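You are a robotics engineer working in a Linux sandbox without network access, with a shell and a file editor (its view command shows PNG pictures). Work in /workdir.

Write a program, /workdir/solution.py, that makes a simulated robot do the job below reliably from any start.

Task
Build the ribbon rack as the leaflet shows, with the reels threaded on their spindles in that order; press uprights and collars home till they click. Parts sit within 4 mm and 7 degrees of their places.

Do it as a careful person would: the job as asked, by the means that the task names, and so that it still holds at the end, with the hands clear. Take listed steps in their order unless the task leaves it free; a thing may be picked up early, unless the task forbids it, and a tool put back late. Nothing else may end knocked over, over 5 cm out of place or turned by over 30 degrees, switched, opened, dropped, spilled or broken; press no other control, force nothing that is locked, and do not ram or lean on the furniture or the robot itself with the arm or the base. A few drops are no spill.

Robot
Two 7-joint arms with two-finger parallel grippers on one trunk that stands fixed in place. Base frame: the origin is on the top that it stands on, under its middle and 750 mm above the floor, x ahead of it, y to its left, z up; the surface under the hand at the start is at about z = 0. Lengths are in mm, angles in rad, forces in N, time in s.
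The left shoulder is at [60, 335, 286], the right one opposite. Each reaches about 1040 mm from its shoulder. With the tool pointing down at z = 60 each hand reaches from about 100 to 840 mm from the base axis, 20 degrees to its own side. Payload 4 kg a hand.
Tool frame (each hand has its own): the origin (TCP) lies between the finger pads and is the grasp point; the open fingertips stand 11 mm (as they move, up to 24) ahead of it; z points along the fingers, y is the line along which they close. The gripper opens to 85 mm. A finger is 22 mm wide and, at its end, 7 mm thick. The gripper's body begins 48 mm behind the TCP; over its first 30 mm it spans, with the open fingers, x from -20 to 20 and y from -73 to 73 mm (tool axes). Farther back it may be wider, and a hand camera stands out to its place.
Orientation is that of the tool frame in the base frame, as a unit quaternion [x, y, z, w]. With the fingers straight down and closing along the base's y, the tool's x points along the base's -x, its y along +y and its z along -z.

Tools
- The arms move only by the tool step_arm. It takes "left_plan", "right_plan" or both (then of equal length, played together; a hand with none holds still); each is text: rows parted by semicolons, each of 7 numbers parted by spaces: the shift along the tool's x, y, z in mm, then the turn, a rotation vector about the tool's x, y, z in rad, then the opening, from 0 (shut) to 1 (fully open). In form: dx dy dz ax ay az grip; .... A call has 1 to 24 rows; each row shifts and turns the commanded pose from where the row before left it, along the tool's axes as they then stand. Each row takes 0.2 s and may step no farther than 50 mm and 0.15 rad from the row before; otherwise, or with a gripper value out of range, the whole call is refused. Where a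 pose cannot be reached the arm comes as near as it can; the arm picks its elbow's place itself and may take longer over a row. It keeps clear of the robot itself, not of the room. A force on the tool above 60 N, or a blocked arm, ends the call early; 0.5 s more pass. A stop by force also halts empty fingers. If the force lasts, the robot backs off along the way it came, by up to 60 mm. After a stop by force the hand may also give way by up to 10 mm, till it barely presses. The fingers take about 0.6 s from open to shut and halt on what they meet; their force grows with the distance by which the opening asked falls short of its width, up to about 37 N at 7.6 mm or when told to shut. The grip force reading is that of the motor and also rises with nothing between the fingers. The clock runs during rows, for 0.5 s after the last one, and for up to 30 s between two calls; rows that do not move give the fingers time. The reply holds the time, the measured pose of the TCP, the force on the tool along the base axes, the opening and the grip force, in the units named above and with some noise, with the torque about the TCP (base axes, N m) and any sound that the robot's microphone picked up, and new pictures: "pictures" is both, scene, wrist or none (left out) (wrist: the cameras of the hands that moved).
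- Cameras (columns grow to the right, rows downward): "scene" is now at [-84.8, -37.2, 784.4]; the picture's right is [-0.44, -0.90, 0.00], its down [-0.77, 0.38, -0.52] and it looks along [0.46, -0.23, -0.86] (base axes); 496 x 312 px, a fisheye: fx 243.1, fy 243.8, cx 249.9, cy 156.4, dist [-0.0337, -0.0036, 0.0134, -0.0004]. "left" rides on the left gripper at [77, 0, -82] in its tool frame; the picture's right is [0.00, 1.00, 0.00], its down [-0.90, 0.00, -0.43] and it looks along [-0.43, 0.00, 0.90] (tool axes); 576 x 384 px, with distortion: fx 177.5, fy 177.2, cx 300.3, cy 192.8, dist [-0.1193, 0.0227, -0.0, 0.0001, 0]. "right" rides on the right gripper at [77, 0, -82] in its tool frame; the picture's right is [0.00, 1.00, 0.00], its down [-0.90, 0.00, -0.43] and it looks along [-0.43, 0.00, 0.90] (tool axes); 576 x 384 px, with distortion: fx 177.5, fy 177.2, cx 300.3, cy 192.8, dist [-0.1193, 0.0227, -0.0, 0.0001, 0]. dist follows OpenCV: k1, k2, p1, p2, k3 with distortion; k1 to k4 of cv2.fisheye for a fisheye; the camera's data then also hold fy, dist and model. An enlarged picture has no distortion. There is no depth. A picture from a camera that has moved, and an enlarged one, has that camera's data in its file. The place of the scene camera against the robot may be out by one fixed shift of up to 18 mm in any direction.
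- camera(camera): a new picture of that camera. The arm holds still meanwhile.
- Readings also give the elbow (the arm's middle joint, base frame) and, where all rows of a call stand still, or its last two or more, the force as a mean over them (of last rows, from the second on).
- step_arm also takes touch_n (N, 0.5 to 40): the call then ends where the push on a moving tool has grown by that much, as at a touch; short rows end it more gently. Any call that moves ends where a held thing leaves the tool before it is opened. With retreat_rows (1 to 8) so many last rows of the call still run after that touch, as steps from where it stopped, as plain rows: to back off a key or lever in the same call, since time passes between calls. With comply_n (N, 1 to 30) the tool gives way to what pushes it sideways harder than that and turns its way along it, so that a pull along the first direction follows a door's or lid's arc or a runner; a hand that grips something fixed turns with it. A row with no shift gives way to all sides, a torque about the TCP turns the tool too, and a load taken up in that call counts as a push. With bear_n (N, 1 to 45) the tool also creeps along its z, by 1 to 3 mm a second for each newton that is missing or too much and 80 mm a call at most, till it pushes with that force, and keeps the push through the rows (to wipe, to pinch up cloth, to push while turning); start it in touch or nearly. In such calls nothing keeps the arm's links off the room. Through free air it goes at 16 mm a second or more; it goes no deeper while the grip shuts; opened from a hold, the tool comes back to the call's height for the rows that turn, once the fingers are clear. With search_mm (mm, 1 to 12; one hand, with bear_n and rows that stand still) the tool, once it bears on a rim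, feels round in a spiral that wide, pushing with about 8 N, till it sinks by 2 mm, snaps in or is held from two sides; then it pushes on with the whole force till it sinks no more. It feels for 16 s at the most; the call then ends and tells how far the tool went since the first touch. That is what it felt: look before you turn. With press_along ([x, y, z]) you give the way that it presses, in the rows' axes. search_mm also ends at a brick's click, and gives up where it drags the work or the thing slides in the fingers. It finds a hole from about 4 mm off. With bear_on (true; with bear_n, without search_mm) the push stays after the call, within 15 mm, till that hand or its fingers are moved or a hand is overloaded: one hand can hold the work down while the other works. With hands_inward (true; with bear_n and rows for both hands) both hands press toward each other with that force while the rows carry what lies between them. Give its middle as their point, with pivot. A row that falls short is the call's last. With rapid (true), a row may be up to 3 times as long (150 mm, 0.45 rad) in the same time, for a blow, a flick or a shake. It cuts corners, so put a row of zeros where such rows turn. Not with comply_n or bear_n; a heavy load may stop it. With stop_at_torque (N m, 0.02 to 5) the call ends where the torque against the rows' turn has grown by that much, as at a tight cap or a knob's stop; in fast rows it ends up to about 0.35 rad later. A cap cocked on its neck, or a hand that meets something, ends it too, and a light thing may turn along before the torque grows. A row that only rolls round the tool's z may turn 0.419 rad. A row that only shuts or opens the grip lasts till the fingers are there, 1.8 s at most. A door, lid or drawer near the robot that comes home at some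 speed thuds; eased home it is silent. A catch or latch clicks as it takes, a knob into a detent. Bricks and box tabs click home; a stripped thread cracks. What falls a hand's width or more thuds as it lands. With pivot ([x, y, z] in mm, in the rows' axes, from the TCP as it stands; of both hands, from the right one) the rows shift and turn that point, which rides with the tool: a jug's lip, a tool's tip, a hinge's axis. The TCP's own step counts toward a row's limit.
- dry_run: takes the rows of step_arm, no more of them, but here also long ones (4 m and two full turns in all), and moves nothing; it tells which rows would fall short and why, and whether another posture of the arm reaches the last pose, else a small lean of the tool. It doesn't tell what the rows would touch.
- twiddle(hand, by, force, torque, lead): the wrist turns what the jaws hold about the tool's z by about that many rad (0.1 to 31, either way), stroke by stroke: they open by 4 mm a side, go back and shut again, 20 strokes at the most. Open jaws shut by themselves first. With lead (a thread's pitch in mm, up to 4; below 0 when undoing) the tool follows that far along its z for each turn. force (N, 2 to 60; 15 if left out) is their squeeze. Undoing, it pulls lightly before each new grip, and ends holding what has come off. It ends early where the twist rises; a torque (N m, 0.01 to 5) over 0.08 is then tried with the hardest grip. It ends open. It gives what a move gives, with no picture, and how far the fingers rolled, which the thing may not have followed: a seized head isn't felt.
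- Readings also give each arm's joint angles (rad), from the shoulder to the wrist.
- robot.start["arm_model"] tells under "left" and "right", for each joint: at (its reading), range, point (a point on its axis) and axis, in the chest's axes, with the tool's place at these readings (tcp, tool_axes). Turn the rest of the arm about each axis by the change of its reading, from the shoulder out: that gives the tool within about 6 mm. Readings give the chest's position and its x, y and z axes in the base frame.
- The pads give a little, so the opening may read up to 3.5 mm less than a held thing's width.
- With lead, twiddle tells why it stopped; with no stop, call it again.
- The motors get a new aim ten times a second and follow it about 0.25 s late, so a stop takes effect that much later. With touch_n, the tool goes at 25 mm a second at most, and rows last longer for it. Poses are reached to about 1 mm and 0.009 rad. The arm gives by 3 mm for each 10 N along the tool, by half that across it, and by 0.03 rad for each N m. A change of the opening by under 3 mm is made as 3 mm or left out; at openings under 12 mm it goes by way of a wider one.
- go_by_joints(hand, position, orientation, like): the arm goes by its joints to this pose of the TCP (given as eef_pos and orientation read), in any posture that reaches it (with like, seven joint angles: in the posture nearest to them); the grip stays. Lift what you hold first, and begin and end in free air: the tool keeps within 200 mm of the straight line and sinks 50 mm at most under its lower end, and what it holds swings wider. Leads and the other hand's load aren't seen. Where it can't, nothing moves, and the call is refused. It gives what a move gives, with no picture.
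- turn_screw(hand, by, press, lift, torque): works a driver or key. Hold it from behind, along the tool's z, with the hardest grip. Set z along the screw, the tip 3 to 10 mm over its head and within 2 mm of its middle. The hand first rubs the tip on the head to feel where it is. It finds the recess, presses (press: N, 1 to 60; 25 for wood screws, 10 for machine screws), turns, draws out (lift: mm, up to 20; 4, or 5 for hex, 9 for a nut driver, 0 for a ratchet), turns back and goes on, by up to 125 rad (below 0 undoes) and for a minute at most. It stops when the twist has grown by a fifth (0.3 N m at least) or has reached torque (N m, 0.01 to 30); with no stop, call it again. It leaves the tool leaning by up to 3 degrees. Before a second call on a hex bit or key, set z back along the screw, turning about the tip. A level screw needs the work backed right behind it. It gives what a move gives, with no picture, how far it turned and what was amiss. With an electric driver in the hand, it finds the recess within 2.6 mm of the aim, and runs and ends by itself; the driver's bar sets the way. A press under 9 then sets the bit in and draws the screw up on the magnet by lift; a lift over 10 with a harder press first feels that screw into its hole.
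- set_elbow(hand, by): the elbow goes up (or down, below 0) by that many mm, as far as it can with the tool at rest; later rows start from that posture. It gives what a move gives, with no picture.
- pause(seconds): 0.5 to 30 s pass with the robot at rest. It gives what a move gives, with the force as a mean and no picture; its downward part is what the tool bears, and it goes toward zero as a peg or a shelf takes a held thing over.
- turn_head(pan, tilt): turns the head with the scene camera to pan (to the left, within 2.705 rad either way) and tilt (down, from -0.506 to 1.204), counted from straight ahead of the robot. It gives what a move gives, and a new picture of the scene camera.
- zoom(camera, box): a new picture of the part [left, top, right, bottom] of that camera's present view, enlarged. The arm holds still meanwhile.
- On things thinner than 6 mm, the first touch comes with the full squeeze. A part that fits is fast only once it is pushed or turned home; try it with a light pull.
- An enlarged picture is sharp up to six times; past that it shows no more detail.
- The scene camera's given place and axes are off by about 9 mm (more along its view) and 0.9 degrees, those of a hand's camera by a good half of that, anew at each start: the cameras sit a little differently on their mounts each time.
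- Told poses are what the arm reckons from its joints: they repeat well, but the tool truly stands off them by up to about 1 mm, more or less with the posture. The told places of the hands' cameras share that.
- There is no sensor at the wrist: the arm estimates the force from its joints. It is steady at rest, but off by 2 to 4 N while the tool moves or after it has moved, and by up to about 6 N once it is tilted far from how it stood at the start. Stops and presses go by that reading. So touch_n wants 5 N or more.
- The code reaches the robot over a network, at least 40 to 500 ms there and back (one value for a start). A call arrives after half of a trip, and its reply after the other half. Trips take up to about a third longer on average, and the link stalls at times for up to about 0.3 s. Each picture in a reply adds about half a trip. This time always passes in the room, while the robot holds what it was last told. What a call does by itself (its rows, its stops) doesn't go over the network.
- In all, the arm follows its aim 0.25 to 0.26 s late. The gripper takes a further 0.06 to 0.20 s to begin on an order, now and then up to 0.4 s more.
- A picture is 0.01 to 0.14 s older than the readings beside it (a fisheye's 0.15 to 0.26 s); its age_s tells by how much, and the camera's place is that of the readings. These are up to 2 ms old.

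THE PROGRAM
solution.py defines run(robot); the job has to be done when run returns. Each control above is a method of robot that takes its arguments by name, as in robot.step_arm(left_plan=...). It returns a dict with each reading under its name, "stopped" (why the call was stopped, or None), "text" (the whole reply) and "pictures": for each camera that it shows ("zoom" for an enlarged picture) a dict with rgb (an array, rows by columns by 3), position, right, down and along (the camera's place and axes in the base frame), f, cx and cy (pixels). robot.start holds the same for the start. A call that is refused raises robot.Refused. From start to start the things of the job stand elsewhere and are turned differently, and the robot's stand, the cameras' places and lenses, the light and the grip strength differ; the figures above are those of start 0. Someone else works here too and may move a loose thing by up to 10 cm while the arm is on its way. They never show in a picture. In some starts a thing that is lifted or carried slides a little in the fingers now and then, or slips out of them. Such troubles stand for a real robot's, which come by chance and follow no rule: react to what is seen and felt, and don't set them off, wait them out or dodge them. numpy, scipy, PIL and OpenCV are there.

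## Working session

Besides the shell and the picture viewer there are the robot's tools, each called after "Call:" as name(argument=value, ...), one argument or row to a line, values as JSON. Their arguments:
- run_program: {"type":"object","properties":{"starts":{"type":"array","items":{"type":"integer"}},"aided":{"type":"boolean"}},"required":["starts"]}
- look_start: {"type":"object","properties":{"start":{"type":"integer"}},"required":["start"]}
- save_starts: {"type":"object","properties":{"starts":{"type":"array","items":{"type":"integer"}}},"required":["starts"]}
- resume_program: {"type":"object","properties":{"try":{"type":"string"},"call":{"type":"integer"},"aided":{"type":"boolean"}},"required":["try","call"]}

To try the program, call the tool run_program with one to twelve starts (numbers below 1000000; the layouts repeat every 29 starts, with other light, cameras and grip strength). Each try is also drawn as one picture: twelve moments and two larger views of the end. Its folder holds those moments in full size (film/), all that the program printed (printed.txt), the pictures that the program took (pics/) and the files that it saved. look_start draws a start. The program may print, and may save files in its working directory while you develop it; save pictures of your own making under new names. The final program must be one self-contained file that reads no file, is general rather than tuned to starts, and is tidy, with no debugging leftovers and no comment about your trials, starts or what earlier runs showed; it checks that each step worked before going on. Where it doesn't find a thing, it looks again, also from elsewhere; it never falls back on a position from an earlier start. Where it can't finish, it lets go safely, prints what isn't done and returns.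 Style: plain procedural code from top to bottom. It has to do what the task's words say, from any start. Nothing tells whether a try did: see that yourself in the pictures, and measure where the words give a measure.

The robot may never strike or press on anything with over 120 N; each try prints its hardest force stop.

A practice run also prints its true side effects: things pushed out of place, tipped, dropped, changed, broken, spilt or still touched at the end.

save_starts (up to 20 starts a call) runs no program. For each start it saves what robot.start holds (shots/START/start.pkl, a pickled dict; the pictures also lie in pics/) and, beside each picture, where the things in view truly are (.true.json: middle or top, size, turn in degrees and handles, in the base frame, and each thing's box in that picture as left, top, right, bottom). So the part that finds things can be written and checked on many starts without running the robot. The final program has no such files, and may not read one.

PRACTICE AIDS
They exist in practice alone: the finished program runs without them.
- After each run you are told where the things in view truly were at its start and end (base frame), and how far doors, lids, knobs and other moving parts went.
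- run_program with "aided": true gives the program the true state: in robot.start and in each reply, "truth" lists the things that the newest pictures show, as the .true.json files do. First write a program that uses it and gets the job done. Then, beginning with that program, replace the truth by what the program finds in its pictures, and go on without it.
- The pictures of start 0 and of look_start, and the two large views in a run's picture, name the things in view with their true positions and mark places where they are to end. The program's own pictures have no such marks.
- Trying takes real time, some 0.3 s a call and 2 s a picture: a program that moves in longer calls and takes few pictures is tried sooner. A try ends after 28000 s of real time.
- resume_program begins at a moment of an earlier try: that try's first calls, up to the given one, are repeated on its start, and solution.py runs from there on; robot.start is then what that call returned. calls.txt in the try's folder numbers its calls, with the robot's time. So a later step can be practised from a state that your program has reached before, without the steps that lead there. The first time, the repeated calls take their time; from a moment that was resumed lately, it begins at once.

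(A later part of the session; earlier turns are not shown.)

```bash
cd /workdir/src; cat e_handle.py f_steps.py g_main.py
```

```text
# ---------------------------------------------------------------- choosing grips

def round_grip(part, height, pitch, beyond):
    """Fingers across a round part at this height, pitched off its axis, with the tips so far beyond that axis."""
    return pose((0, 0, height)) @ downward(0, pitch) @ pose((0, 0, beyond - fingertip(grip_width(part))))


def grips_of(part):
    """Ways to hold the part: cost, and the tool's pose in the part's axes."""
    kind = part['kind']
    if kind == 'upright':
        return [(cost, pose((0, 18, 66)) @ downward(yaw)) for cost, yaw in ((0, 90), (6, -90))]
    if is_disc(part) and abs(part['pose'][2, 2]) < 0.7:
        return [(pitch / 10, round_grip(part, 0, pitch, 3)) for pitch in (35, 45, 55)]
    if is_disc(part):
        best, depth = 0 if kind == 'collar' else 27, part['shape']['high'][2] - 1.5
        return [(abs(pitch - best) / 2 + less ** 2, round_grip(part, 0, pitch, (depth - less - 11 * np.sin(lean)) / np.cos(lean)))
                for pitch, lean in ((0, 0), (14, 0.244), (27, 0.471)) for less in (0, 1.5, 3)
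                if depth - less - 11 * np.sin(lean) > -1]
    heights, pitches, depths = {
        'spindle': ({50: 0, 75: 1, 105: 4}, {-55: 0, -63: 1, -72: 3, 55: 25, 100: 20, 125: 20}, {8: 0, 5: 2, 2: 6}),
        'bar': ({0: 0, -22: 3, 22: 3, -40: 6, 40: 6}, {60: 1, 90: 0, 120: 1}, {6: 0, 4: 2, 2.5: 5}),
    }.get(kind, ({72: 0, 82: 2, 94: 4}, {72: 0, 60: 1, 85: 2, 52: 3, 45: 4}, {10: 0, 7: 3}))
    return [(heights[height] + pitches[pitch] + depths[depth], round_grip(part, height, pitch, depth))
            for height, pitch, depth in product(heights, pitches, depths)]


def spins_of(part, step):
    """The turns that leave the part as it is."""
    flips = (0, 180) if is_disc(part) or part['kind'] == 'bar' else (0,)
    angles = (0,) if part['kind'] == 'upright' else range(0, 360, step)
    return [spun(Z, angle) @ spun(X, flip) for flip in flips for angle in angles]


def awkwardness(hand, tool):
    """A cost for stretching far and for leaning the tool; infinite where the pose is out of the question."""
    stretch = np.linalg.norm(placed(tool, (0, 0, -309)) - STATE['shoulders'][hand])
    lean = angle_between(tool[:3, 2], -Z)
    return np.inf if stretch > 726 or lean > 88 else (max(0, stretch - 660) / 20) ** 2 + lean / 20


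def tightness(room):
    return np.inf if room < 1 else max(0, 7 - room) ** 2


def backed(tool, by):
    return tool @ pose((0, 0, -by))


def varied(ways):
    """The ways, cheapest first, without those that differ little from a cheaper one."""
    chosen = []
    for cost, tool in sorted(ways, key=lambda way: way[0]):
        if all(gap(tool, other)[1] > 20 for _, other in chosen):
            chosen.append((cost, tool))
    return chosen


def ways_to_take(hand, part, grip):
    """Tool poses with this grip on the part, each with its cost."""
    ways, width = [], grip_width(part)
    for spin in spins_of(part, 15 if abs(part['pose'][2, 2]) > 0.7 else 8):
        tool = part['pose'] @ spin @ grip
        cost = awkwardness(hand, tool) + gap(HANDS[hand]['aim'], tool)[1] / 90
        if cost < np.inf:
            cost += tightness(min(clearance([tool, shifted(tool, 20 * Z)], width, None, [part['name']], 7),
                                  clearance([backed(tool, d) for d in (0, 12, 35, 70)], width + SPARE_OPENING, None, [part['name']], 7)))
        if cost < np.inf:
            ways.append((cost, tool))
    return varied(ways)


def way_in(tool, place, step=3.0):
    """The tool's path from the entry above a place down to this pose, at which the part sits in it."""
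    stops = [shifted(tool, place['on']['pose'][:3, :3] @ offset) for offset in place['way']] + [tool]
    return stops[:1] + [frame for a, b in zip(stops, stops[1:]) for frame in between(a, b, step)]


def way_out(tool, place):
    return [backed(tool, d) for d in range(10, 70, 10)] if place['seat'][2, 2] < 0.5 else way_in(tool, place, 12)[-2::-1]


def ways_to_put(hand, part, in_hand, place):
    """Tool poses that put the part in its place, with any spin about its axis, each with its cost."""
    ways, width = [], grip_width(part)
    for spin in spins_of(part, 15 if place['seat'][2, 2] > 0.5 else 5):
        tool = place['on']['pose'] @ place['seat'] @ spin @ inverse(in_hand)
        cost = awkwardness(hand, tool) + awkwardness(hand, shifted(tool, place['way'][0][2] * Z)) / 4
        if cost < np.inf:
            room = clearance([tool] + way_out(tool, place)[::2], width + RELEASE_OPENING, None, [part['name']], 7)
            cost += tightness(room if room < 1 else clearance(way_in(tool, place, 12), width, None, [part['name']], room))
        if cost < np.inf:
            ways.append((cost, tool))
    return sorted(ways, key=lambda way: way[0])


def lookout_for(tool, place):
    """Beside the entry, so that the held part does not hide its place from the camera."""
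    return shifted(way_in(tool, place, 1e3)[0], -place['aside'] * unit(tool[:3, 0] * (1, 1, 0)))


def can_carry(hand, joints, start, tool, place, opening, load):
    found = route(hand, joints, start, lookout_for(tool, place), opening, load)
    return found is not None and follow(hand, found[1], way_in(tool, place, 30)) is not None


def choose_grip(part, place, hands):
    """The hand and its pose on the part that get the part to its place with the most room and ease."""
    width, arrivals = grip_width(part), {}
    queue = [(8 * rank + cost + 3, hand, grip, None, None) for rank, hand in enumerate(hands) for cost, grip in grips_of(part)]
    for _ in range(500):
        if not queue:
            break
        queue.sort(key=lambda option: -option[0])
        cost, hand, grip, take, put = queue.pop()
        if take is None:
            takes = ways_to_take(hand, part, grip)[:8]
            puts = varied(ways_to_put(hand, part, inverse(grip), place)) if takes else []
            queue += [(cost - 3 + a + b + gap(take, put)[1] / 90, hand, grip, take, put) for a, take in takes for b, put in puts]
            continue
        lifted, key = shifted(take, LIFT * Z), (hand, take.tobytes())
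        if key not in arrivals:
            found = route(hand, reading(hand, 'joint angles'), HANDS[hand]['aim'], backed(take, 70), width + SPARE_OPENING, None)
            arrivals[key] = found and follow(hand, found[1], between(backed(take, 70), take) + between(take, lifted))
        if arrivals[key] is not None:
            part['hand'] = hand
            fits = can_carry(hand, arrivals[key], lifted, put, place, width, (part['shape'], inverse(grip)))
            del part['hand']
            if fits:
                return hand, inverse(part['pose']) @ take
    raise NoWay(f"there is no way to get the {part['name']} to its place")
# ---------------------------------------------------------------- taking and putting

def place_on(on, seat, way, entered, aside=0, click=False):
    """A seat in another part, the way to it, and from how far above the seat on a part counts as being in."""
    return {'on': on, 'seat': seat, 'way': way, 'entered': entered, 'aside': aside, 'click': click, 'clicks': STATE['clicks']}


def free_places(part):
    """Places on the bench where the part can lie in a handy way: the roomiest and nearest first."""
    lying = (pose() if is_disc(part) else spun(Y, 95 if part['kind'] == 'spindle' else 90)) @ pose(-middle_of(part['shape']))
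    lying = shifted(lying, (MAT_TOP + 1 - placed(lying, part['shape']['skin'])[:, 2].min()) * Z)
    hole, width, places = placed(PARTS['tray']['pose'] @ stand_seats()[0], (0, 0, 0)), grip_width(part), []
    pitch = 0 if is_disc(part) else -55 if part['kind'] == 'spindle' else -90
    grip = round_grip(part, middle_of(part['shape'])[2], pitch, 0)
    for x, y, yaw in product(range(-390, 360, 25), range(-110, 101, 25), range(0, 360, 45)):
        frame = bench_axes() @ pose((x, y, 0)) @ spun(Z, yaw) @ lying
        cost = min(awkwardness(hand, backed(frame @ grip, 70)) for hand in HANDS)
        if cost < 4 and distance_to(dict(part, pose=frame), [hole], 60) > 55:
            room = clearance([shifted(frame @ grip, 8 * Z)], width + SPARE_OPENING, (part['shape'], inverse(grip)), [part['name']], 30)
            if room > 10:
                places.append((np.hypot(*(frame[:2, 3] - (centre_of(part)[:2] + hole[:2]) / 2)) / 15 + cost - room, frame))
    return [frame for _, frame in sorted(places, key=lambda place: place[0])]


def approach(part, place, hands):
    """Brings an open hand close to the part, and measures where that lies. Returns the hand and its grip."""
    for _ in range(3):
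        hand, grip = choose_grip(part, place, hands)
        planned = part['pose'] @ grip
        park(other_hand(hand))
        set_opening(hand, grip_width(part) + SPARE_OPENING)
        if not travel(hand, backed(planned, 70)):
            raise Trouble(f"there is no way to the {part['name']}")
        views = [snap_part(hand, part)]
        if part['on'] is PARTS['tray']:
            check_part(part['on'], views)
        if not check_part(part, views):
            raise Trouble(f"the {part['name']} is not where it was")
        distance, angle = gap(planned, part['pose'] @ grip)
        if distance < 4 and angle < 4:
            break
    return hand, grip


def pick_up(part, place, hands):
    """Takes the part so that it can go to its place. Returns the hand."""
    hand, grip = approach(part, place, hands)
    tool = part['pose'] @ grip
    go_straight(hand, backed(tool, 35))
    left = feel_to(hand, tool)
    if left > 5:
        go_straight(hand, backed(tool, 70))
        raise Trouble(f"something is in the way of the {part['name']}")
    if left > 1:
        tool = backed(tool, left + 0.5)
        go_straight(hand, tool)
    set_opening(hand, 0)
    if not grips(hand, part):
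        set_opening(hand, grip_width(part) + SPARE_OPENING)
        go_straight(hand, backed(tool, 70))
        raise Trouble(f"the fingers missed the {part['name']}")
    HANDS[hand]['held'] = part
    seats = [] if part['on'] is None else [(part['on'], inverse(part['on']['pose']) @ part['pose'])]
    part.update(hand=hand, in_hand=inverse(tool) @ part['pose'], on=None, taken_from=(part['pose'], part['on']),
                seats=seats + [(place['on'], place['seat'])])
    go_straight(hand, shifted(tool, LIFT * Z), 6)
    return hand


def let_go(hand, on):
    part = HANDS[hand]['held']
    set_opening(hand, grip_width(part) + RELEASE_OPENING)
    HANDS[hand]['held'] = None
    del part['hand']
    part['on'] = on


def carry_to(hand, place):
    """Carries the held part to the entry of its place. Returns the tool's pose with the part home."""
    part, width = HANDS[hand]['held'], grip_width(HANDS[hand]['held'])
    ways = ways_to_put(hand, part, part['in_hand'], place)
    for _, tool in sorted(ways, key=lambda way: way[0] + gap(HANDS[hand]['aim'], way[1])[1] / 90):
        if can_carry(hand, reading(hand, 'joint angles'), HANDS[hand]['aim'], tool, place, width, load_of(hand)):
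            travel(hand, lookout_for(tool, place))
            return tool
    raise Trouble(f"there is no way to carry the {part['name']}")


def line_up(hand, place):
    """Carries the held part to its place and measures both. Returns the tool's pose with the part home."""
    part = HANDS[hand]['held']
    for _ in range(3):
        tool = carry_to(hand, place)
        seat = inverse(place['on']['pose']) @ tool @ part['in_hand']
        if not check_held(hand):
            raise Trouble(f"the {part['name']} lies badly in the fingers")
        if not check_part(place['on'], [snap_part(hand, place['on'])]):
            raise Trouble(f"the {place['on']['name']} is not where it was")
        measured = place['on']['pose'] @ seat @ inverse(part['in_hand'])
        if gap(measured, tool)[0] < 6 and gap(measured, tool)[1] < 4:
            break
    return measured


def short_of(hand, tool):
    return reading(hand, 'eef_pos')[2] - tool[2, 3]


def tap_for_hole(hand, tool, entered):
    """Gets the foot of the held spindle from the top of the stand into the hole. Returns whether it is in.

    A picture tells well in which direction the foot lies, and the top that it touches tells how far away.
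    """
    state, part = HANDS[hand], HANDS[hand]['held']
    seat = tool @ part['in_hand']
    if not check_held(hand):
        return False
    sight = part['pose'][:3, 3] - (tool_pose(hand) @ state['mount'] @ state['correction'])[:3, 3]
    touching = shifted(part['pose'], sight * (seat[2, 3] + FLANGE_LOW - part['pose'][2, 3]) / sight[2])
    tool = seat @ inverse(touching) @ tool_pose(hand)
    for offset in (0, 1.6, -1.6, 3.2, -3.2):
        goal = shifted(tool, offset * unit(sight * (1, 1, 0)))
        rise(hand, FLANGE_LOW + 4 - short_of(hand, goal))
        go_exactly(hand, shifted(goal, (FLANGE_LOW + 4) * Z))
        if feel_to(hand, goal, 10) < entered:
            return True
    return False


def circle_for_hole(hand, tool, entered):
    """Feels round in spirals for as long as the held part sinks. Returns whether it is in."""
    state, before = HANDS[hand], np.inf
    while entered < short_of(hand, tool) < before - 2:
        before = short_of(hand, tool)
        play(hand, [state['aim']] * 3, bear_n=9, search_mm=4, press_along=(-state['aim'][2, :3]).tolist())
        state['aim'] = shifted(tool_pose(hand), -max(0, reading(hand, 'wrist_force')[2]) / 2 * Z)
        feel_to(hand, shifted(state['aim'], -short_of(hand, tool) * Z), 9)
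    return short_of(hand, tool) <= entered


def lower_into(hand, tool, place):
    """Lowers the held part into its place, and feels for the hole if it meets the rim. Returns whether it is in."""
    state, path, entered = HANDS[hand], way_in(tool, place), place['entered']
    go_exactly(hand, path[0])
    play(hand, path[1:], touch_n=6)
    if short_of(hand, tool) > entered:
        play(hand, [frame for frame in path if frame[2, 3] < state['aim'][2, 3]] or path[-1:], touch_n=11)
    feel_for_hole = tap_for_hole if state['held']['kind'] == 'spindle' else circle_for_hole
    if short_of(hand, tool) <= entered or feel_for_hole(hand, tool, entered):
        return True
    rise(hand, 3)
    play(hand, [frame for frame in path[::-1] if short_of(hand, frame) < -2] or [state['aim']])
    return False


def press(hand, most):
    """Pushes down harder and harder, till it clicks or up to this force."""
    start, clicks = tool_pose(hand), STATE['clicks']
    aim = HANDS[hand]['aim']
    for _ in range(14):
        aim = shifted(aim, -np.clip((most + 2 - reading(hand, 'wrist_force')[2]) / 2, 1, 4) * Z)
        if play(hand, between(HANDS[hand]['aim'], aim, 2.5) + [aim]) or STATE['clicks'] > clicks:
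            break
        if reading(hand, 'wrist_force')[2] > most or reading(hand, 'eef_pos')[2] < start[2, 3] - 10:
            break
    go_straight(hand, shifted(HANDS[hand]['aim'], (reading(hand, 'eef_pos')[2] - HANDS[hand]['aim'][2, 3]) * Z), 6)


def press_from_above(hand, part):
    """Presses a part home with the fingertips on top of it."""
    if part['kind'] == 'upright':
        opening, spot = 0, pose((0, LOWER_NOTCH[0] - 1, 58))
    else:
        opening, spot = 12, pose((0, 0, 5))
    tool = pointed(pose(placed(part['pose'] @ spot, (0, 0, fingertip(opening))), HANDS[hand]['aim'][:3, :3]), -Z)
    rise(hand, 30)
    set_opening(hand, opening)
    if travel(hand, shifted(tool, 25 * Z)):
        if feel_to(hand, shifted(tool, -3 * Z)) < 14:
            press(hand, 52)
        go_straight(hand, shifted(tool, 30 * Z))


def carry(part, place, hands):
    """Takes the part to its place and lets go of it there. Returns the hand."""
    hand = pick_up(part, place, hands)
    if not any(lower_into(hand, line_up(hand, place), place) for _ in range(3)):
        raise Trouble(f"the {part['name']} does not go in")
    if part['kind'] == 'upright' and STATE['clicks'] == place['clicks']:
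        press(hand, 22)
    let_go(hand, place['on'])
    part['pose'] = place['on']['pose'] @ place['seat']
    play(hand, way_out(HANDS[hand]['aim'], place))
    if not place['click'] and not (check_part(part, [snap_part(hand, part)]) and sits_in(part, place)):
        part['on'] = None
        raise Trouble(f"the {part['name']} does not sit right")
    return hand


def put(part, place, hands):
    """Gets the part into its place, and makes sure by the click or by a look that it sits there."""
    if part['on'] is not place['on'] or not (place['click'] or sits_in(part, place)):
        hands = [carry(part, place, hands)] * 2
    for hand in hands:
        if place['click'] and STATE['clicks'] == place['clicks']:
            park(other_hand(hand))
            press_from_above(hand, part)
    if place['click'] and STATE['clicks'] == place['clicks']:
        part['on'] = None
        raise Trouble(f"the {part['name']} did not click")
    return part


def sits_in(part, place):
    seat = place['on']['pose'] @ place['seat']
    return gap(part['pose'], seat)[0] < 5 and angle_between(part['pose'][:3, 2], seat[:3, 2]) < 6


def set_down(hand):
    """Lowers the held part till it rests, lets go of it, and draws the hand away."""
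    part = HANDS[hand]['held']
    skin = placed(part['pose'], part['shape']['skin'])
    goal = shifted(HANDS[hand]['aim'], -max(0, (skin[:, 2] - ground_under(skin)).min() + 2) * Z)
    if feel_to(hand, goal) > 5:
        feel_to(hand, goal, 10)
    let_go(hand, None)
    play(hand, between(HANDS[hand]['aim'], backed(HANDS[hand]['aim'], 70)))


def lay_aside(part):
    """Lays the part on a free place of the bench."""
    for frame in free_places(part)[:60:3]:
        place = place_on(PARTS['tray'], inverse(PARTS['tray']['pose']) @ frame, [(0, 0, LIFT)], LIFT)
        try:
            hand = pick_up(part, place, ('right', 'left'))
        except NoWay:
            continue
        carry_to(hand, place)
        set_down(hand)
        part['pose'] = settled(part, Z)
        return
    raise NoWay(f"there is no way to lay the {part['name']} aside")


def make_way(part):
    """Lays the part where it is easier to take; if it is hemmed in, a neighbour goes instead."""
    skin = placed(part['pose'], part['shape']['skin'])
    loose = [other for other in PARTS.values()
             if other is not part and other['on'] is None and is_small(other) and distance_to(other, skin, 40) < 30]
    for each in [part] + sorted(loose, key=lambda other: distance_to(other, skin, 40)):
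        if any(ways_to_take(hand, each, grip) for _, grip in grips_of(each) for hand in HANDS):
            return lay_aside(each)
    raise Trouble(f"the {part['name']} cannot be taken")


def put_back(hand):
    """Sets the held part down where it was taken from, or else right below, and draws the hand away."""
    part = HANDS[hand]['held']
    frame, on = part['taken_from']
    tool = frame @ inverse(part['in_hand'])
    if travel(hand, shifted(tool, LIFT * Z)):
        lower_into(hand, tool, place_on(PARTS['tray'], frame, [(0, 0, LIFT)], LIFT if on is None else 6))
    set_down(hand)
    part['on'] = on if gap(part['pose'], frame)[0] < 6 else None


def free_hands():
    """Sets down what the hands hold, and takes them up out of the work."""
    for hand, state in HANDS.items():
        for _ in range(2):
            try:
                if state['held'] is not None:
                    put_back(hand)
                rise(hand, 200 - state['aim'][2, 3])
                break
            except Trouble as trouble:
                print(f'While clearing the hands: {trouble}.')


def attempt(step, *details):
    """Does the step, and takes stock anew whenever that goes wrong. Returns what the step returns."""
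    for _ in range(6):
        try:
            return step(*details)
        except Trouble as trouble:
            print(f'Looking again: {trouble}.')
            free_hands()
            take_stock()
    return step(*details)


def fill(place, names, hands):
    """Puts one of these like parts in the place, making way for that if need be. Returns the part."""
    known = [PARTS[name] for name in names if name in PARTS]
    if not known:
        raise Trouble(f'the {names[0]} is not to be seen')
    seat = place['on']['pose'] @ place['seat']
    for part in [part for part in known if part['on'] is place['on'] and gap(part['pose'], seat)[0] < 20] or known:
        try:
            return put(part, place, hands)
        except NoWay:
            continue
    make_way(known[0])
    return put(known[0], place, hands)
# ---------------------------------------------------------------- the job

def begin(robot):
    start = robot.start
    STATE.update(robot=robot, reply=start, chest=np.array(start['chest position']), clicks=0, rounds=0,
                 arms={hand: {key: np.array(value) for key, value in model.items()} for hand, model in start['arm_model'].items()})
    STATE['shoulders'] = {hand: STATE['chest'] + model['point'][1] for hand, model in STATE['arms'].items()}
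    for hand in ('left', 'right'):
        lens = start['pictures'][hand]
        HANDS[hand] = {'aim': tool_pose(hand), 'axes': tool_pose(hand)[:3, :3], 'grip': 1.0, 'held': None, 'lens': lens,
                       'correction': np.eye(4), 'mount': inverse(tool_pose(hand)) @ camera_of(lens)}


def get_bearings():
    """Finds the large things, and learns from the base how the cameras sit on the hands."""
    for hand in HANDS:
        rise(hand, HIGH - HANDS[hand]['aim'][2, 3])
        park(hand)
    views = find_bench()
    tray = PARTS['tray']
    for i in (0, 1):
        add_part(f'upright {i + 1}', 'upright', tray['pose'] @ pose((*HOLDER_SLOTS[i], HOLDER_TOP)), tray)
        add_part(f'spindle {i + 1}', 'spindle', tray['pose'] @ stand_seats()[i], tray)
    for name in (*UPPER_REELS, *LOWER_REELS, 'bar', 'collar 1', 'collar 2'):
        lose(new_part(name, name.split()[0], pose()))
    LOST['bar']['seats'] = [(tray, pose(CRADLE) @ spun(Y, 90))]
    for hand in ('left', 'right'):
        park(other_hand(hand))
        calibrate(hand)
    for name in ('tray', 'mat', 'leaflet'):
        if name in PARTS:
            move_part(PARTS[name], refit(PARTS[name], views, 16)[0])


def join(name, members):
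    """From now on these parts count as one, which lies as the first of them does."""
    for member in members:
        del PARTS[member['name']]
    return add_part(name, name, members[0]['pose'], members[0]['on'])


def remaining(kind):
    return [name for name, part in (*PARTS.items(), *LOST.items()) if part['kind'] == kind]


def set_uprights():
    base = PARTS['base']
    uprights = [attempt(fill, place_on(base, seat, [(0, 0, 22)], 5, click=True), [f'upright {number}'], ('right', 'left'))
                for number, seat in zip((1, 2), upright_seats()[::-1])]
    join('rack', [base, *uprights])


def stand_spindle():
    """Stands a spindle in the stand's inner hole, with room all round it, and returns it."""
    tray = PARTS['tray']
    place = place_on(tray, stand_seats()[0], [(0, 0, 26)], 6)
    foot = placed(tray['pose'] @ place['seat'], (0, 0, 30))
    names = sorted(remaining('spindle'), key=lambda name: distance_to(PARTS[name], [foot], 500) if name in PARTS else 1e3)
    spindle = fill(place, names[:1], ('right', 'left'))
    for part in list(PARTS.values()):
        skin = placed(part['pose'], part['shape']['skin'])
        if part is not spindle and is_small(part) and distance_to(spindle, skin[skin[:, 2] > STAND_TOP + 8], 70) < 65:
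            lay_aside(part)
    return spindle


def make_roll(name):
    """Threads the reels on a spindle and locks them with a collar."""
    spindle = attempt(stand_spindle)
    members = [spindle]
    for colour in ROLLS[name]:
        depth = SPINDLE_TIP - reel_seat(colour)[2, 3] + reel_width(colour) / 2
        place = place_on(spindle, shifted(reel_seat(colour), 2 * Z), [(0, 0, depth + 7)], 4, aside=55)
        members.append(attempt(fill, place, [colour], ('left', 'right')))
        members[-1]['pose'] = spindle['pose'] @ reel_seat(colour)
    place = place_on(spindle, pose((0, 0, SHOULDER + 5)), [(0, 0, 34)], 15, aside=40, click=True)
    join(name, [*members, attempt(fill, place, remaining('collar'), ('right', 'left'))])


def lay_in_rack(name):
    notch, middle, way = {'upper roll': (UPPER_NOTCH, 74.6, [(0, 0, 40)]),
                          'lower roll': (LOWER_NOTCH, 74.6, [(0, -14, 55), (0, 0, 6)]),
                          'bar': (BAR_NOTCH, 0, [(0, -10, 40), (0, 0, 6)])}[name]
    attempt(fill, place_on(PARTS['rack'], notch_seat(notch, middle), way, 4), [name], ('right', 'left'))


def run(robot):
    begin(robot)
    to_do = ['uprights', *ROLLS, 'bar']
    try:
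        get_bearings()
        take_stock()
        while to_do:
            if to_do[0] == 'uprights':
                set_uprights()
            else:
                if to_do[0] in ROLLS:
                    make_roll(to_do[0])
                lay_in_rack(to_do[0])
            del to_do[0]
        print('The rack is built.')
    except (Trouble, robot.Refused) as trouble:
        print(f"Stopped, because {trouble}. Not done: {', '.join(to_do)}.")
    free_hands()
    for hand in HANDS:
        park(hand)
```

```bash
cd /workdir; ls; cat mk.py; cat src/z_dev.py; cat dev.py; cat offc.py; cat fk.py; cat t15.py; cat lg.sh
```

```text
dev.py
dev0.py
ed.py
ex.py
fk.py
ins.py
kin.py
lg.sh
lib0.py
m1.py
m2.py
meas.py
meas2.py
mk.py
mont.py
off.py
offc.py
pics
runs
sh.py
sh2.py
shots
showshots.py
sim.py
solution.py
src
start0
t1.py
t10.py
t11.py
t12.py
t13.py
t14.py
t15.py
t2.py
t3.py
t4.py
t5.py
t6.py
t7.py
t8.py
t9.py
tab.py
import sys,glob
# mk.py devfile | final
fs=sorted(glob.glob('src/[a-z]*_*.py'))
if sys.argv[1]=='final': s='\n\n'.join(open(f).read() for f in fs[:-1])
else: s='\n\n'.join(open(f).read() for f in fs)+'\n'+open(sys.argv[1]).read()
open('solution.py','w').write(s); compile(s,'s','exec'); print(len(s.splitlines()),'lines',[f[4:] for f in fs])


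# ================================================================ development only
import pickle, time, traceback, os
np.set_printoptions(precision=1, suppress=True, linewidth=200)
LOG = []; SHEET = []; CASES = []; CALLS = [0]
def log(*a): LOG.append(f"[{CALLS[0]} t{STATE['reply']['t']}] " + ' '.join(str(x) for x in a))
class Counting:
    def __init__(s, r): s.r = r; s.start = r.start; s.Refused = r.Refused
    def __getattr__(s, n):
        def f(**k):
            CALLS[0] += 1; r = getattr(s.r, n)(**k)
            if 'left_eef_pos' in r:
                h = k.get('hand') or ('left' if 'left_plan' in k else 'right')
                snd = [l for l in r['text'].split('\n') if not l.startswith(('t:', 'left', 'right', 'chest', 'head'))]
                opts = {a: b for a, b in k.items() if 'plan' not in a and a != 'hand'} if n == 'step_arm' else ''
                LOG.append(f"  {CALLS[0]} {n} {h} {k.get(h+'_plan','').count(';')+1}r {opts or ''} t{r['t']} p{r[h+'_eef_pos']} e{np.array(r[h+'_eef_pos'])-HANDS[h]['aim'][:3,3]} F{r[h+'_wrist_force']} w{r[h+'_gripper_width']} q{np.array(r[h+'_joint angles'])} {' '.join(snd)[:200]}")
            return r
        return f
def draw(view, part, frame, text):
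    im = np.ascontiguousarray(np.clip(view['rgb'], 0, 255).astype(np.uint8))
    for u, v in pixels(view, placed(frame, edges_in(view, part, frame)[:, :3])): cv2.circle(im, (int(u * 16), int(v * 16)), 14, (0, 255, 0), -1, cv2.LINE_AA, 4)
    cv2.putText(im, text, (3, 15), 0, 0.5, (0, 255, 255), 1)
    return im
def state_now():
    return {'PARTS': {n: {k: (v['name'] if k == 'on' and v else v) for k, v in p.items() if k not in ('shape', 'taken_from', 'seats')} for n, p in PARTS.items()},
            'HANDS': {h: {k: (v['name'] if k == 'held' and v else v) for k, v in s.items() if k != 'lens'} for h, s in HANDS.items()},
            'arms': STATE['arms'], 'shoulders': STATE['shoulders'], 'chest': STATE['chest'], 'calls': CALLS[0],
            'reply': {k: v for k, v in STATE['reply'].items() if k not in ('pictures', 'truth', 'arm_model')}}
PICS = []
def keep_case(tag, name=None, views=()):
    ids = []
    for v in views:
        if 'id' not in v:
            v['id'] = len(PICS); PICS.append(dict(v, rgb=cv2.imencode('.png', np.clip(v['rgb'] + .5, 0, 255).astype(np.uint8))[1]))
        ids.append(v['id'])
    CASES.append(dict(state_now(), tag=tag, name=name, views=ids)); return len(CASES) - 1
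def note(n, tag, part, before, frame, share, views):
    m = move_between(before, frame)
    text = f"{len(SHEET)} k{n} c{CALLS[0]} {tag} {part['name']} {share:.2f} d{m[:3]} r{np.degrees(m[3:])}"
    log('fit', text, 'at', frame[:3, 3])
    view = max(views, key=lambda v: len(edges_in(v, part, frame)))
    SHEET.append(cv2.imencode('.jpg', draw(view, part, frame, text)[..., ::-1], [1, 88])[1])
_refit, _check_held, _best_fit, _look_round, _find_bench, _choose_grip, _fit_camera = refit, check_held, best_fit, look_round, find_bench, choose_grip, fit_camera
LAST = {}
def best_fit(part, views, *a, **k):
    LAST['fit'] = r = _best_fit(part, views, *a, **k); LAST['views'] = views; return r
def refit(part, views, *a):
    n = keep_case('refit', part['name'], views); r = _refit(part, views, *a); note(n, 'rest', part, part['pose'], *r, views); return r
def check_held(hand):
    part = HANDS[hand]['held']; before = part['pose']; state = state_now(); r = _check_held(hand)
    n = keep_case('held', part['name'], LAST['views']); CASES[n].update(state); note(n, 'held', part, before, *LAST['fit'], LAST['views']); return r
def look_round(*a):
    r = _look_round(*a); log('look_round case', keep_case('round', None, r), len(r)); return r
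def find_bench():
    r = _find_bench(); log('bench case', keep_case('bench', None, r), {n: (p['pose'][:2, 3], round(yaw_of(p['pose']))) for n, p in PARTS.items()}); return r
def fit_camera(hand, part, views):
    n = keep_case('camera', hand, views); r = _fit_camera(hand, part, views); m = move_between(np.eye(4), HANDS[hand]['correction']); log('camera', n, hand, r, m[:3], np.degrees(m[3:]) * 10); return r
def choose_grip(part, place, hands):
    n = keep_case('grip', part['name']); CASES[n]['place'] = dict(place, on=place['on']['name']); t = time.process_time()
    h, g = _choose_grip(part, place, hands); log('grip case', n, part['name'], h, 'pitch', round(angle_between(g[:3, 2], -Z)), 'z', round(g[2, 3]), 'cpu', round(time.process_time() - t, 1)); return h, g
_look_closely, _look_down, _take_stock = look_closely, look_down, take_stock
def look_down(*a):
    r = _look_down(*a); LAST['down'] = LAST.get('down', []) + r; return r
def look_closely(part, ray):
    LAST['down'] = []; before = part['pose']; state = state_now(); r = _look_closely(part, ray)
    n = keep_case('close', part['name'], LAST['down']); CASES[n].update(state, ray=ray, before=before, kind=part['kind'])
    for v in LAST['down']: note(n, 'close', part, before, part['pose'], fit(part, [v], freedom(2, 0.5), 2.0)[1], [v]); log('colour', colour_of(v, part) * (1, 100, 100))
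    log('close', part['name'], r, len(LAST['down'])); return r
def take_stock():
    _take_stock(); log('stock', keep_case('stock'), 'LOST', list(LOST), {n: (placed(p['pose'], middle_of(p['shape'])).round().tolist(), round(angle_between(p['pose'][:3, 2], Z))) for n, p in PARTS.items() if is_small(p)})
_init = Trouble.__init__
def _logged(s, *a): log('TROUBLE', *a); _init(s, *a)
Trouble.__init__ = _logged
_run = globals().get('run')
def run(robot):
    robot = Counting(robot); t0 = time.time()
    try: dev(robot)
    except Exception:
        print(traceback.format_exc()[-600:]); print('\n'.join(l[:200] for l in LOG[-2:]))
    finally:
        print('cpu', round(time.process_time()))
        open('log.txt', 'w').write('\n'.join(LOG)); pickle.dump(SHEET, open('sheet.pkl', 'wb')); pickle.dump((CASES, PICS), open('cases.pkl', 'wb'))
def dev(robot):
    _run(robot)
exec(open('/workdir/off.py').read())
def load(run):
    global CASES,PICS
    CASES,PICS=pickle.load(open(glob.glob(f'/workdir/runs/{run}*')[0]+'/cases.pkl','rb'))
    return CASES
def restore(c):
    PARTS.clear();HANDS.clear()
    STATE.update(arms=c['arms'],shoulders=c['shoulders'],chest=c['chest'],reply=c['reply'],clicks=0)
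    for n,p in c['PARTS'].items(): PARTS[n]=dict({'doubts':0},**p,shape=shape_of(p['kind']))
    for p in PARTS.values(): p['on']=PARTS.get(p['on'])
    for h,s in c['HANDS'].items(): HANDS[h]=dict(s,held=PARTS.get(s['held']))
    return [dict(PICS[i],rgb=cv2.imdecode(PICS[i]['rgb'],1).astype(np.float32)) for i in c['views']]
def cases(tag): return [c for c in CASES if c['tag']==tag]
"""offline kinematic run of the flow from a 'stock' case (no physics, perfect vision)"""
exec(open('/workdir/offc.py').read())
import copy
class Fake:
    class Refused(Exception): pass
    def go_by_joints(s,hand,position,orientation,like):
        goal=pose(position,Rotation.from_quat(orientation).as_matrix())
        sg=np.ones(7)
        q=ik(hand,np.array(like,float),[goal])
        setq(hand,q,goal);return STATE['reply']
def ik(hand,joints,path):
    for goal in path:
        for _ in range(60):
            tool,J,pts=arm_at(hand,joints)
            e=np.r_[goal[:3,3]-tool[:3,3],300*turn_of(goal[:3,:3]@tool[:3,:3].T)]
            if np.linalg.norm(e)<1: break
            st=J.T@np.linalg.solve(J@J.T+4*np.eye(6),e);joints=joints+st*min(1,0.2/np.abs(st).max())
        else: OUT.append(f'!!IK {hand} {goal[:3,3]}')
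    return joints
def setq(hand,q,goal):
    r=STATE['reply'];r[hand+'_joint angles']=q;r[hand+'_eef_pos']=goal[:3,3].copy();r[hand+'_orientation']=Rotation.from_matrix(goal[:3,:3]).as_quat()
    r['stopped']=None;r['text']='';r[hand+'_wrist_force']=[0,0,0]
OUT=[];ROWS=[0]
def play(hand,path,**o):
    s=HANDS[hand];setq(hand,ik(hand,reading(hand,'joint angles'),path),path[-1]);s['aim']=path[-1];ROWS[0]+=len(path)+4
    STATE['reply'][hand+'_gripper_width']=85*s['grip'] if s['grip']>0 or s['held'] is None else grip_width(s['held'])
    take_reply(STATE['reply'])
def grips(hand,part): return True
def snap_part(*a): return None
def check_part(*a): return True
def check_held(*a): return True
def press(hand,most): STATE['clicks']+=1
def take_stock(): raise Stop()
class Stop(Exception): pass
_cg=choose_grip
def choose_grip(part,place,hands):
    t=time.process_time();h,g=_cg(part,place,hands);OUT.append(f"{part['name']}:{h[0]}{round(angle_between(g[:3,2],-Z))}"+(f'({time.process_time()-t:.0f}s)' if time.process_time()-t>3 else ''));return h,g
def first_stock(run):
    load(run);restore(cases('stock')[0]);STATE['reply']=dict(STATE['reply']);STATE['robot']=Fake();LOST.clear();OUT.clear();ROWS[0]=0
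def flow(run,prep=None):
    first_stock(run)
    if prep: prep()
    try:
        set_uprights()
        for n in ROLLS: make_roll(n);lay_in_rack(n)
        lay_in_rack('bar');r='OK'
    except Stop: r='FAIL'
    except Trouble as e: r='FAIL '+str(e)
    print(run,r,ROWS[0]//5,'s',' '.join(OUT),flush=True)
if __name__=='__main__' and 'fk.py' in sys.argv[0]:
    for run in sys.argv[1:]: flow(run)
def end_state(run):
    P,H,S=pickle.load(open(f'/tmp/end_{run}.pkl','rb'));restore(dict(S,PARTS=P,HANDS=H,views=[]));STATE.update(S,robot=Fake())
def blockers(path,opening,ignore=()):
    P=dict(PARTS);r={}
    for n,p in P.items():
        if n in ignore: continue
        PARTS.clear();PARTS[n]=p;v=clearance(path,opening,None,[],7)
        if v<7:r[n]=round(float(v),1)
    PARTS.clear();PARTS.update(P);return r
def why_take(name,hand,which=None):
    p=PARTS[name];w=grip_width(p)
    for i,(c,g) in enumerate(grips_of(p)):
      if which is None or i in which:
        for spin in spins_of(p,15):
            t=p['pose']@spin@g
            if t[2,2]<-0.8: print(i,t[:3,3].round(),t[:3,2].round(2),round(yaw_of(t)),round(awkwardness(hand,t),1),blockers([t,shifted(t,20*Z)],w,[name]),blockers([backed(t,d) for d in (0,12,35,70)],w+12,[name]))
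def grip_case(run,i):
    load(run);c=CASES[i];restore(c);STATE.update(reply=dict(STATE['reply']),robot=Fake())
    return PARTS[c['name']],dict(c['place'],on=PARTS[c['place']['on']])
def why(part,place,hands=('right','left'),n=3):
    print(part['name'],centre_of(part).round(),part['pose'][:3,2].round(2))
    for hand in hands:
        for c,g in grips_of(part):
            T=ways_to_take(hand,part,g)
            if not T: continue
            P=ways_to_put(hand,part,inverse(g),place);r=[]
            for a,take in T[:n]:
                f=route(hand,reading(hand,'joint angles'),HANDS[hand]['aim'],backed(take,70),grip_width(part)+12,None)
                q=f and follow(hand,f[1],between(backed(take,70),take)+between(take,shifted(take,30*Z)))
                if q is None: r.append('noroute' if not f else 'nofollow');continue
                part['hand']=hand;r.append(''.join('Y' if can_carry(hand,q,shifted(take,30*Z),put,place,grip_width(part),(part['shape'],inverse(g))) else 'n' for _,put in P[:6]));del part['hand']
            print(hand[0],c,g[:3,3].round(),round(angle_between(g[:3,2],-Z)),len(T),len(P),r)
"""offline first take_stock with the recorded pictures, then the kinematic flow"""
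exec(open('/workdir/fk.py').read())
G={};exec(open('/workdir/src/d_look.py').read(),globals().copy() if 0 else G) if 0 else None
import re
def real(name,file):
    s=open('/workdir/src/'+file).read();m=re.search(r'^def '+name+r'\(.*?(?=^def |\Z)',s,re.S|re.M);exec(m.group(0),globals())
stub=check_part,take_stock
for run in sys.argv[1:]:
    load(run);first=cases('stock')[0]['calls']
    close=[v for c in cases('close') if c['calls']<=first for v in restore(c)]
    V=restore(cases('round')[0]);STATE.update(reply=dict(STATE['reply']),robot=Fake(),rounds=0);LOST.clear();OUT.clear();ROWS[0]=0
    for name in (*UPPER_REELS, *LOWER_REELS, 'bar', 'collar 1', 'collar 2'): lose(new_part(name, name.split()[0], pose()))
    LOST['bar']['seats'] = [(PARTS['tray'], pose(CRADLE) @ spun(Y, 90))]
    look_round=lambda a:V
    def look_down(spot,regions,*a):
        d=[np.linalg.norm(v['tool'][:2,3]-lookout(spot[:3,3],282,yaw_of(spot)-90,9)[:2,3]) for v in close]
        return [close[np.argmin(d)]] if min(d)<25 else []
    real('check_part','d_look.py');real('take_stock','db_search.py');t=time.time();take_stock();check_part,take_stock=stub
    print(run,round(time.time()-t),list(LOST),{n:(*centre_of(p).round().astype(int).tolist(),round(angle_between(p['pose'][:3,2],Z))) for n,p in PARTS.items() if is_small(p) and 'upr' not in n})
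    try:
        set_uprights()
        for n in ROLLS: make_roll(n);lay_in_rack(n)
        lay_in_rack('bar');r='OK'
    except Stop: r='FAIL'
    print(run,r,ROWS[0]//5,'s',' '.join(OUT),flush=True)
    pickle.dump(({n:{k:(v['name'] if k=='on' and v else v) for k,v in p.items() if k in('name','kind','pose','on')} for n,p in PARTS.items()},{h:dict(s,held=None) for h,s in HANDS.items()},{k:v for k,v in STATE.items() if k!='robot'}),open(f'/tmp/end_{run}.pkl','wb'))
#!/bin/bash
# lg.sh run from to
cut -c1-330 runs/$1/log.txt | sed -e 's/ q\[[^]]*\]//' -e 's/the force on the tool changed by as much as was asked.*/TOUCH/' -e "s/, 'press_along.*}/}/" -e 's/step_arm //' -e 's/stopped in row/st/' -e 's/(\(left\|right\) hand)//' | awk -v a=$2 -v b=$3 '{n=$1; gsub(/\[/,"",n); if(n+0>=a && n+0<=b) print}'
```

```bash
cd /workdir; python3 mk.py dev.py; python3 -c "import solution"
```

```text
1921 lines ['a_shapes.py', 'b_motion.py', 'c_vision.py', 'd_look.py', 'da_survey.py', 'db_search.py', 'e_handle.py', 'f_steps.py', 'g_main.py', 'z_dev.py']
```

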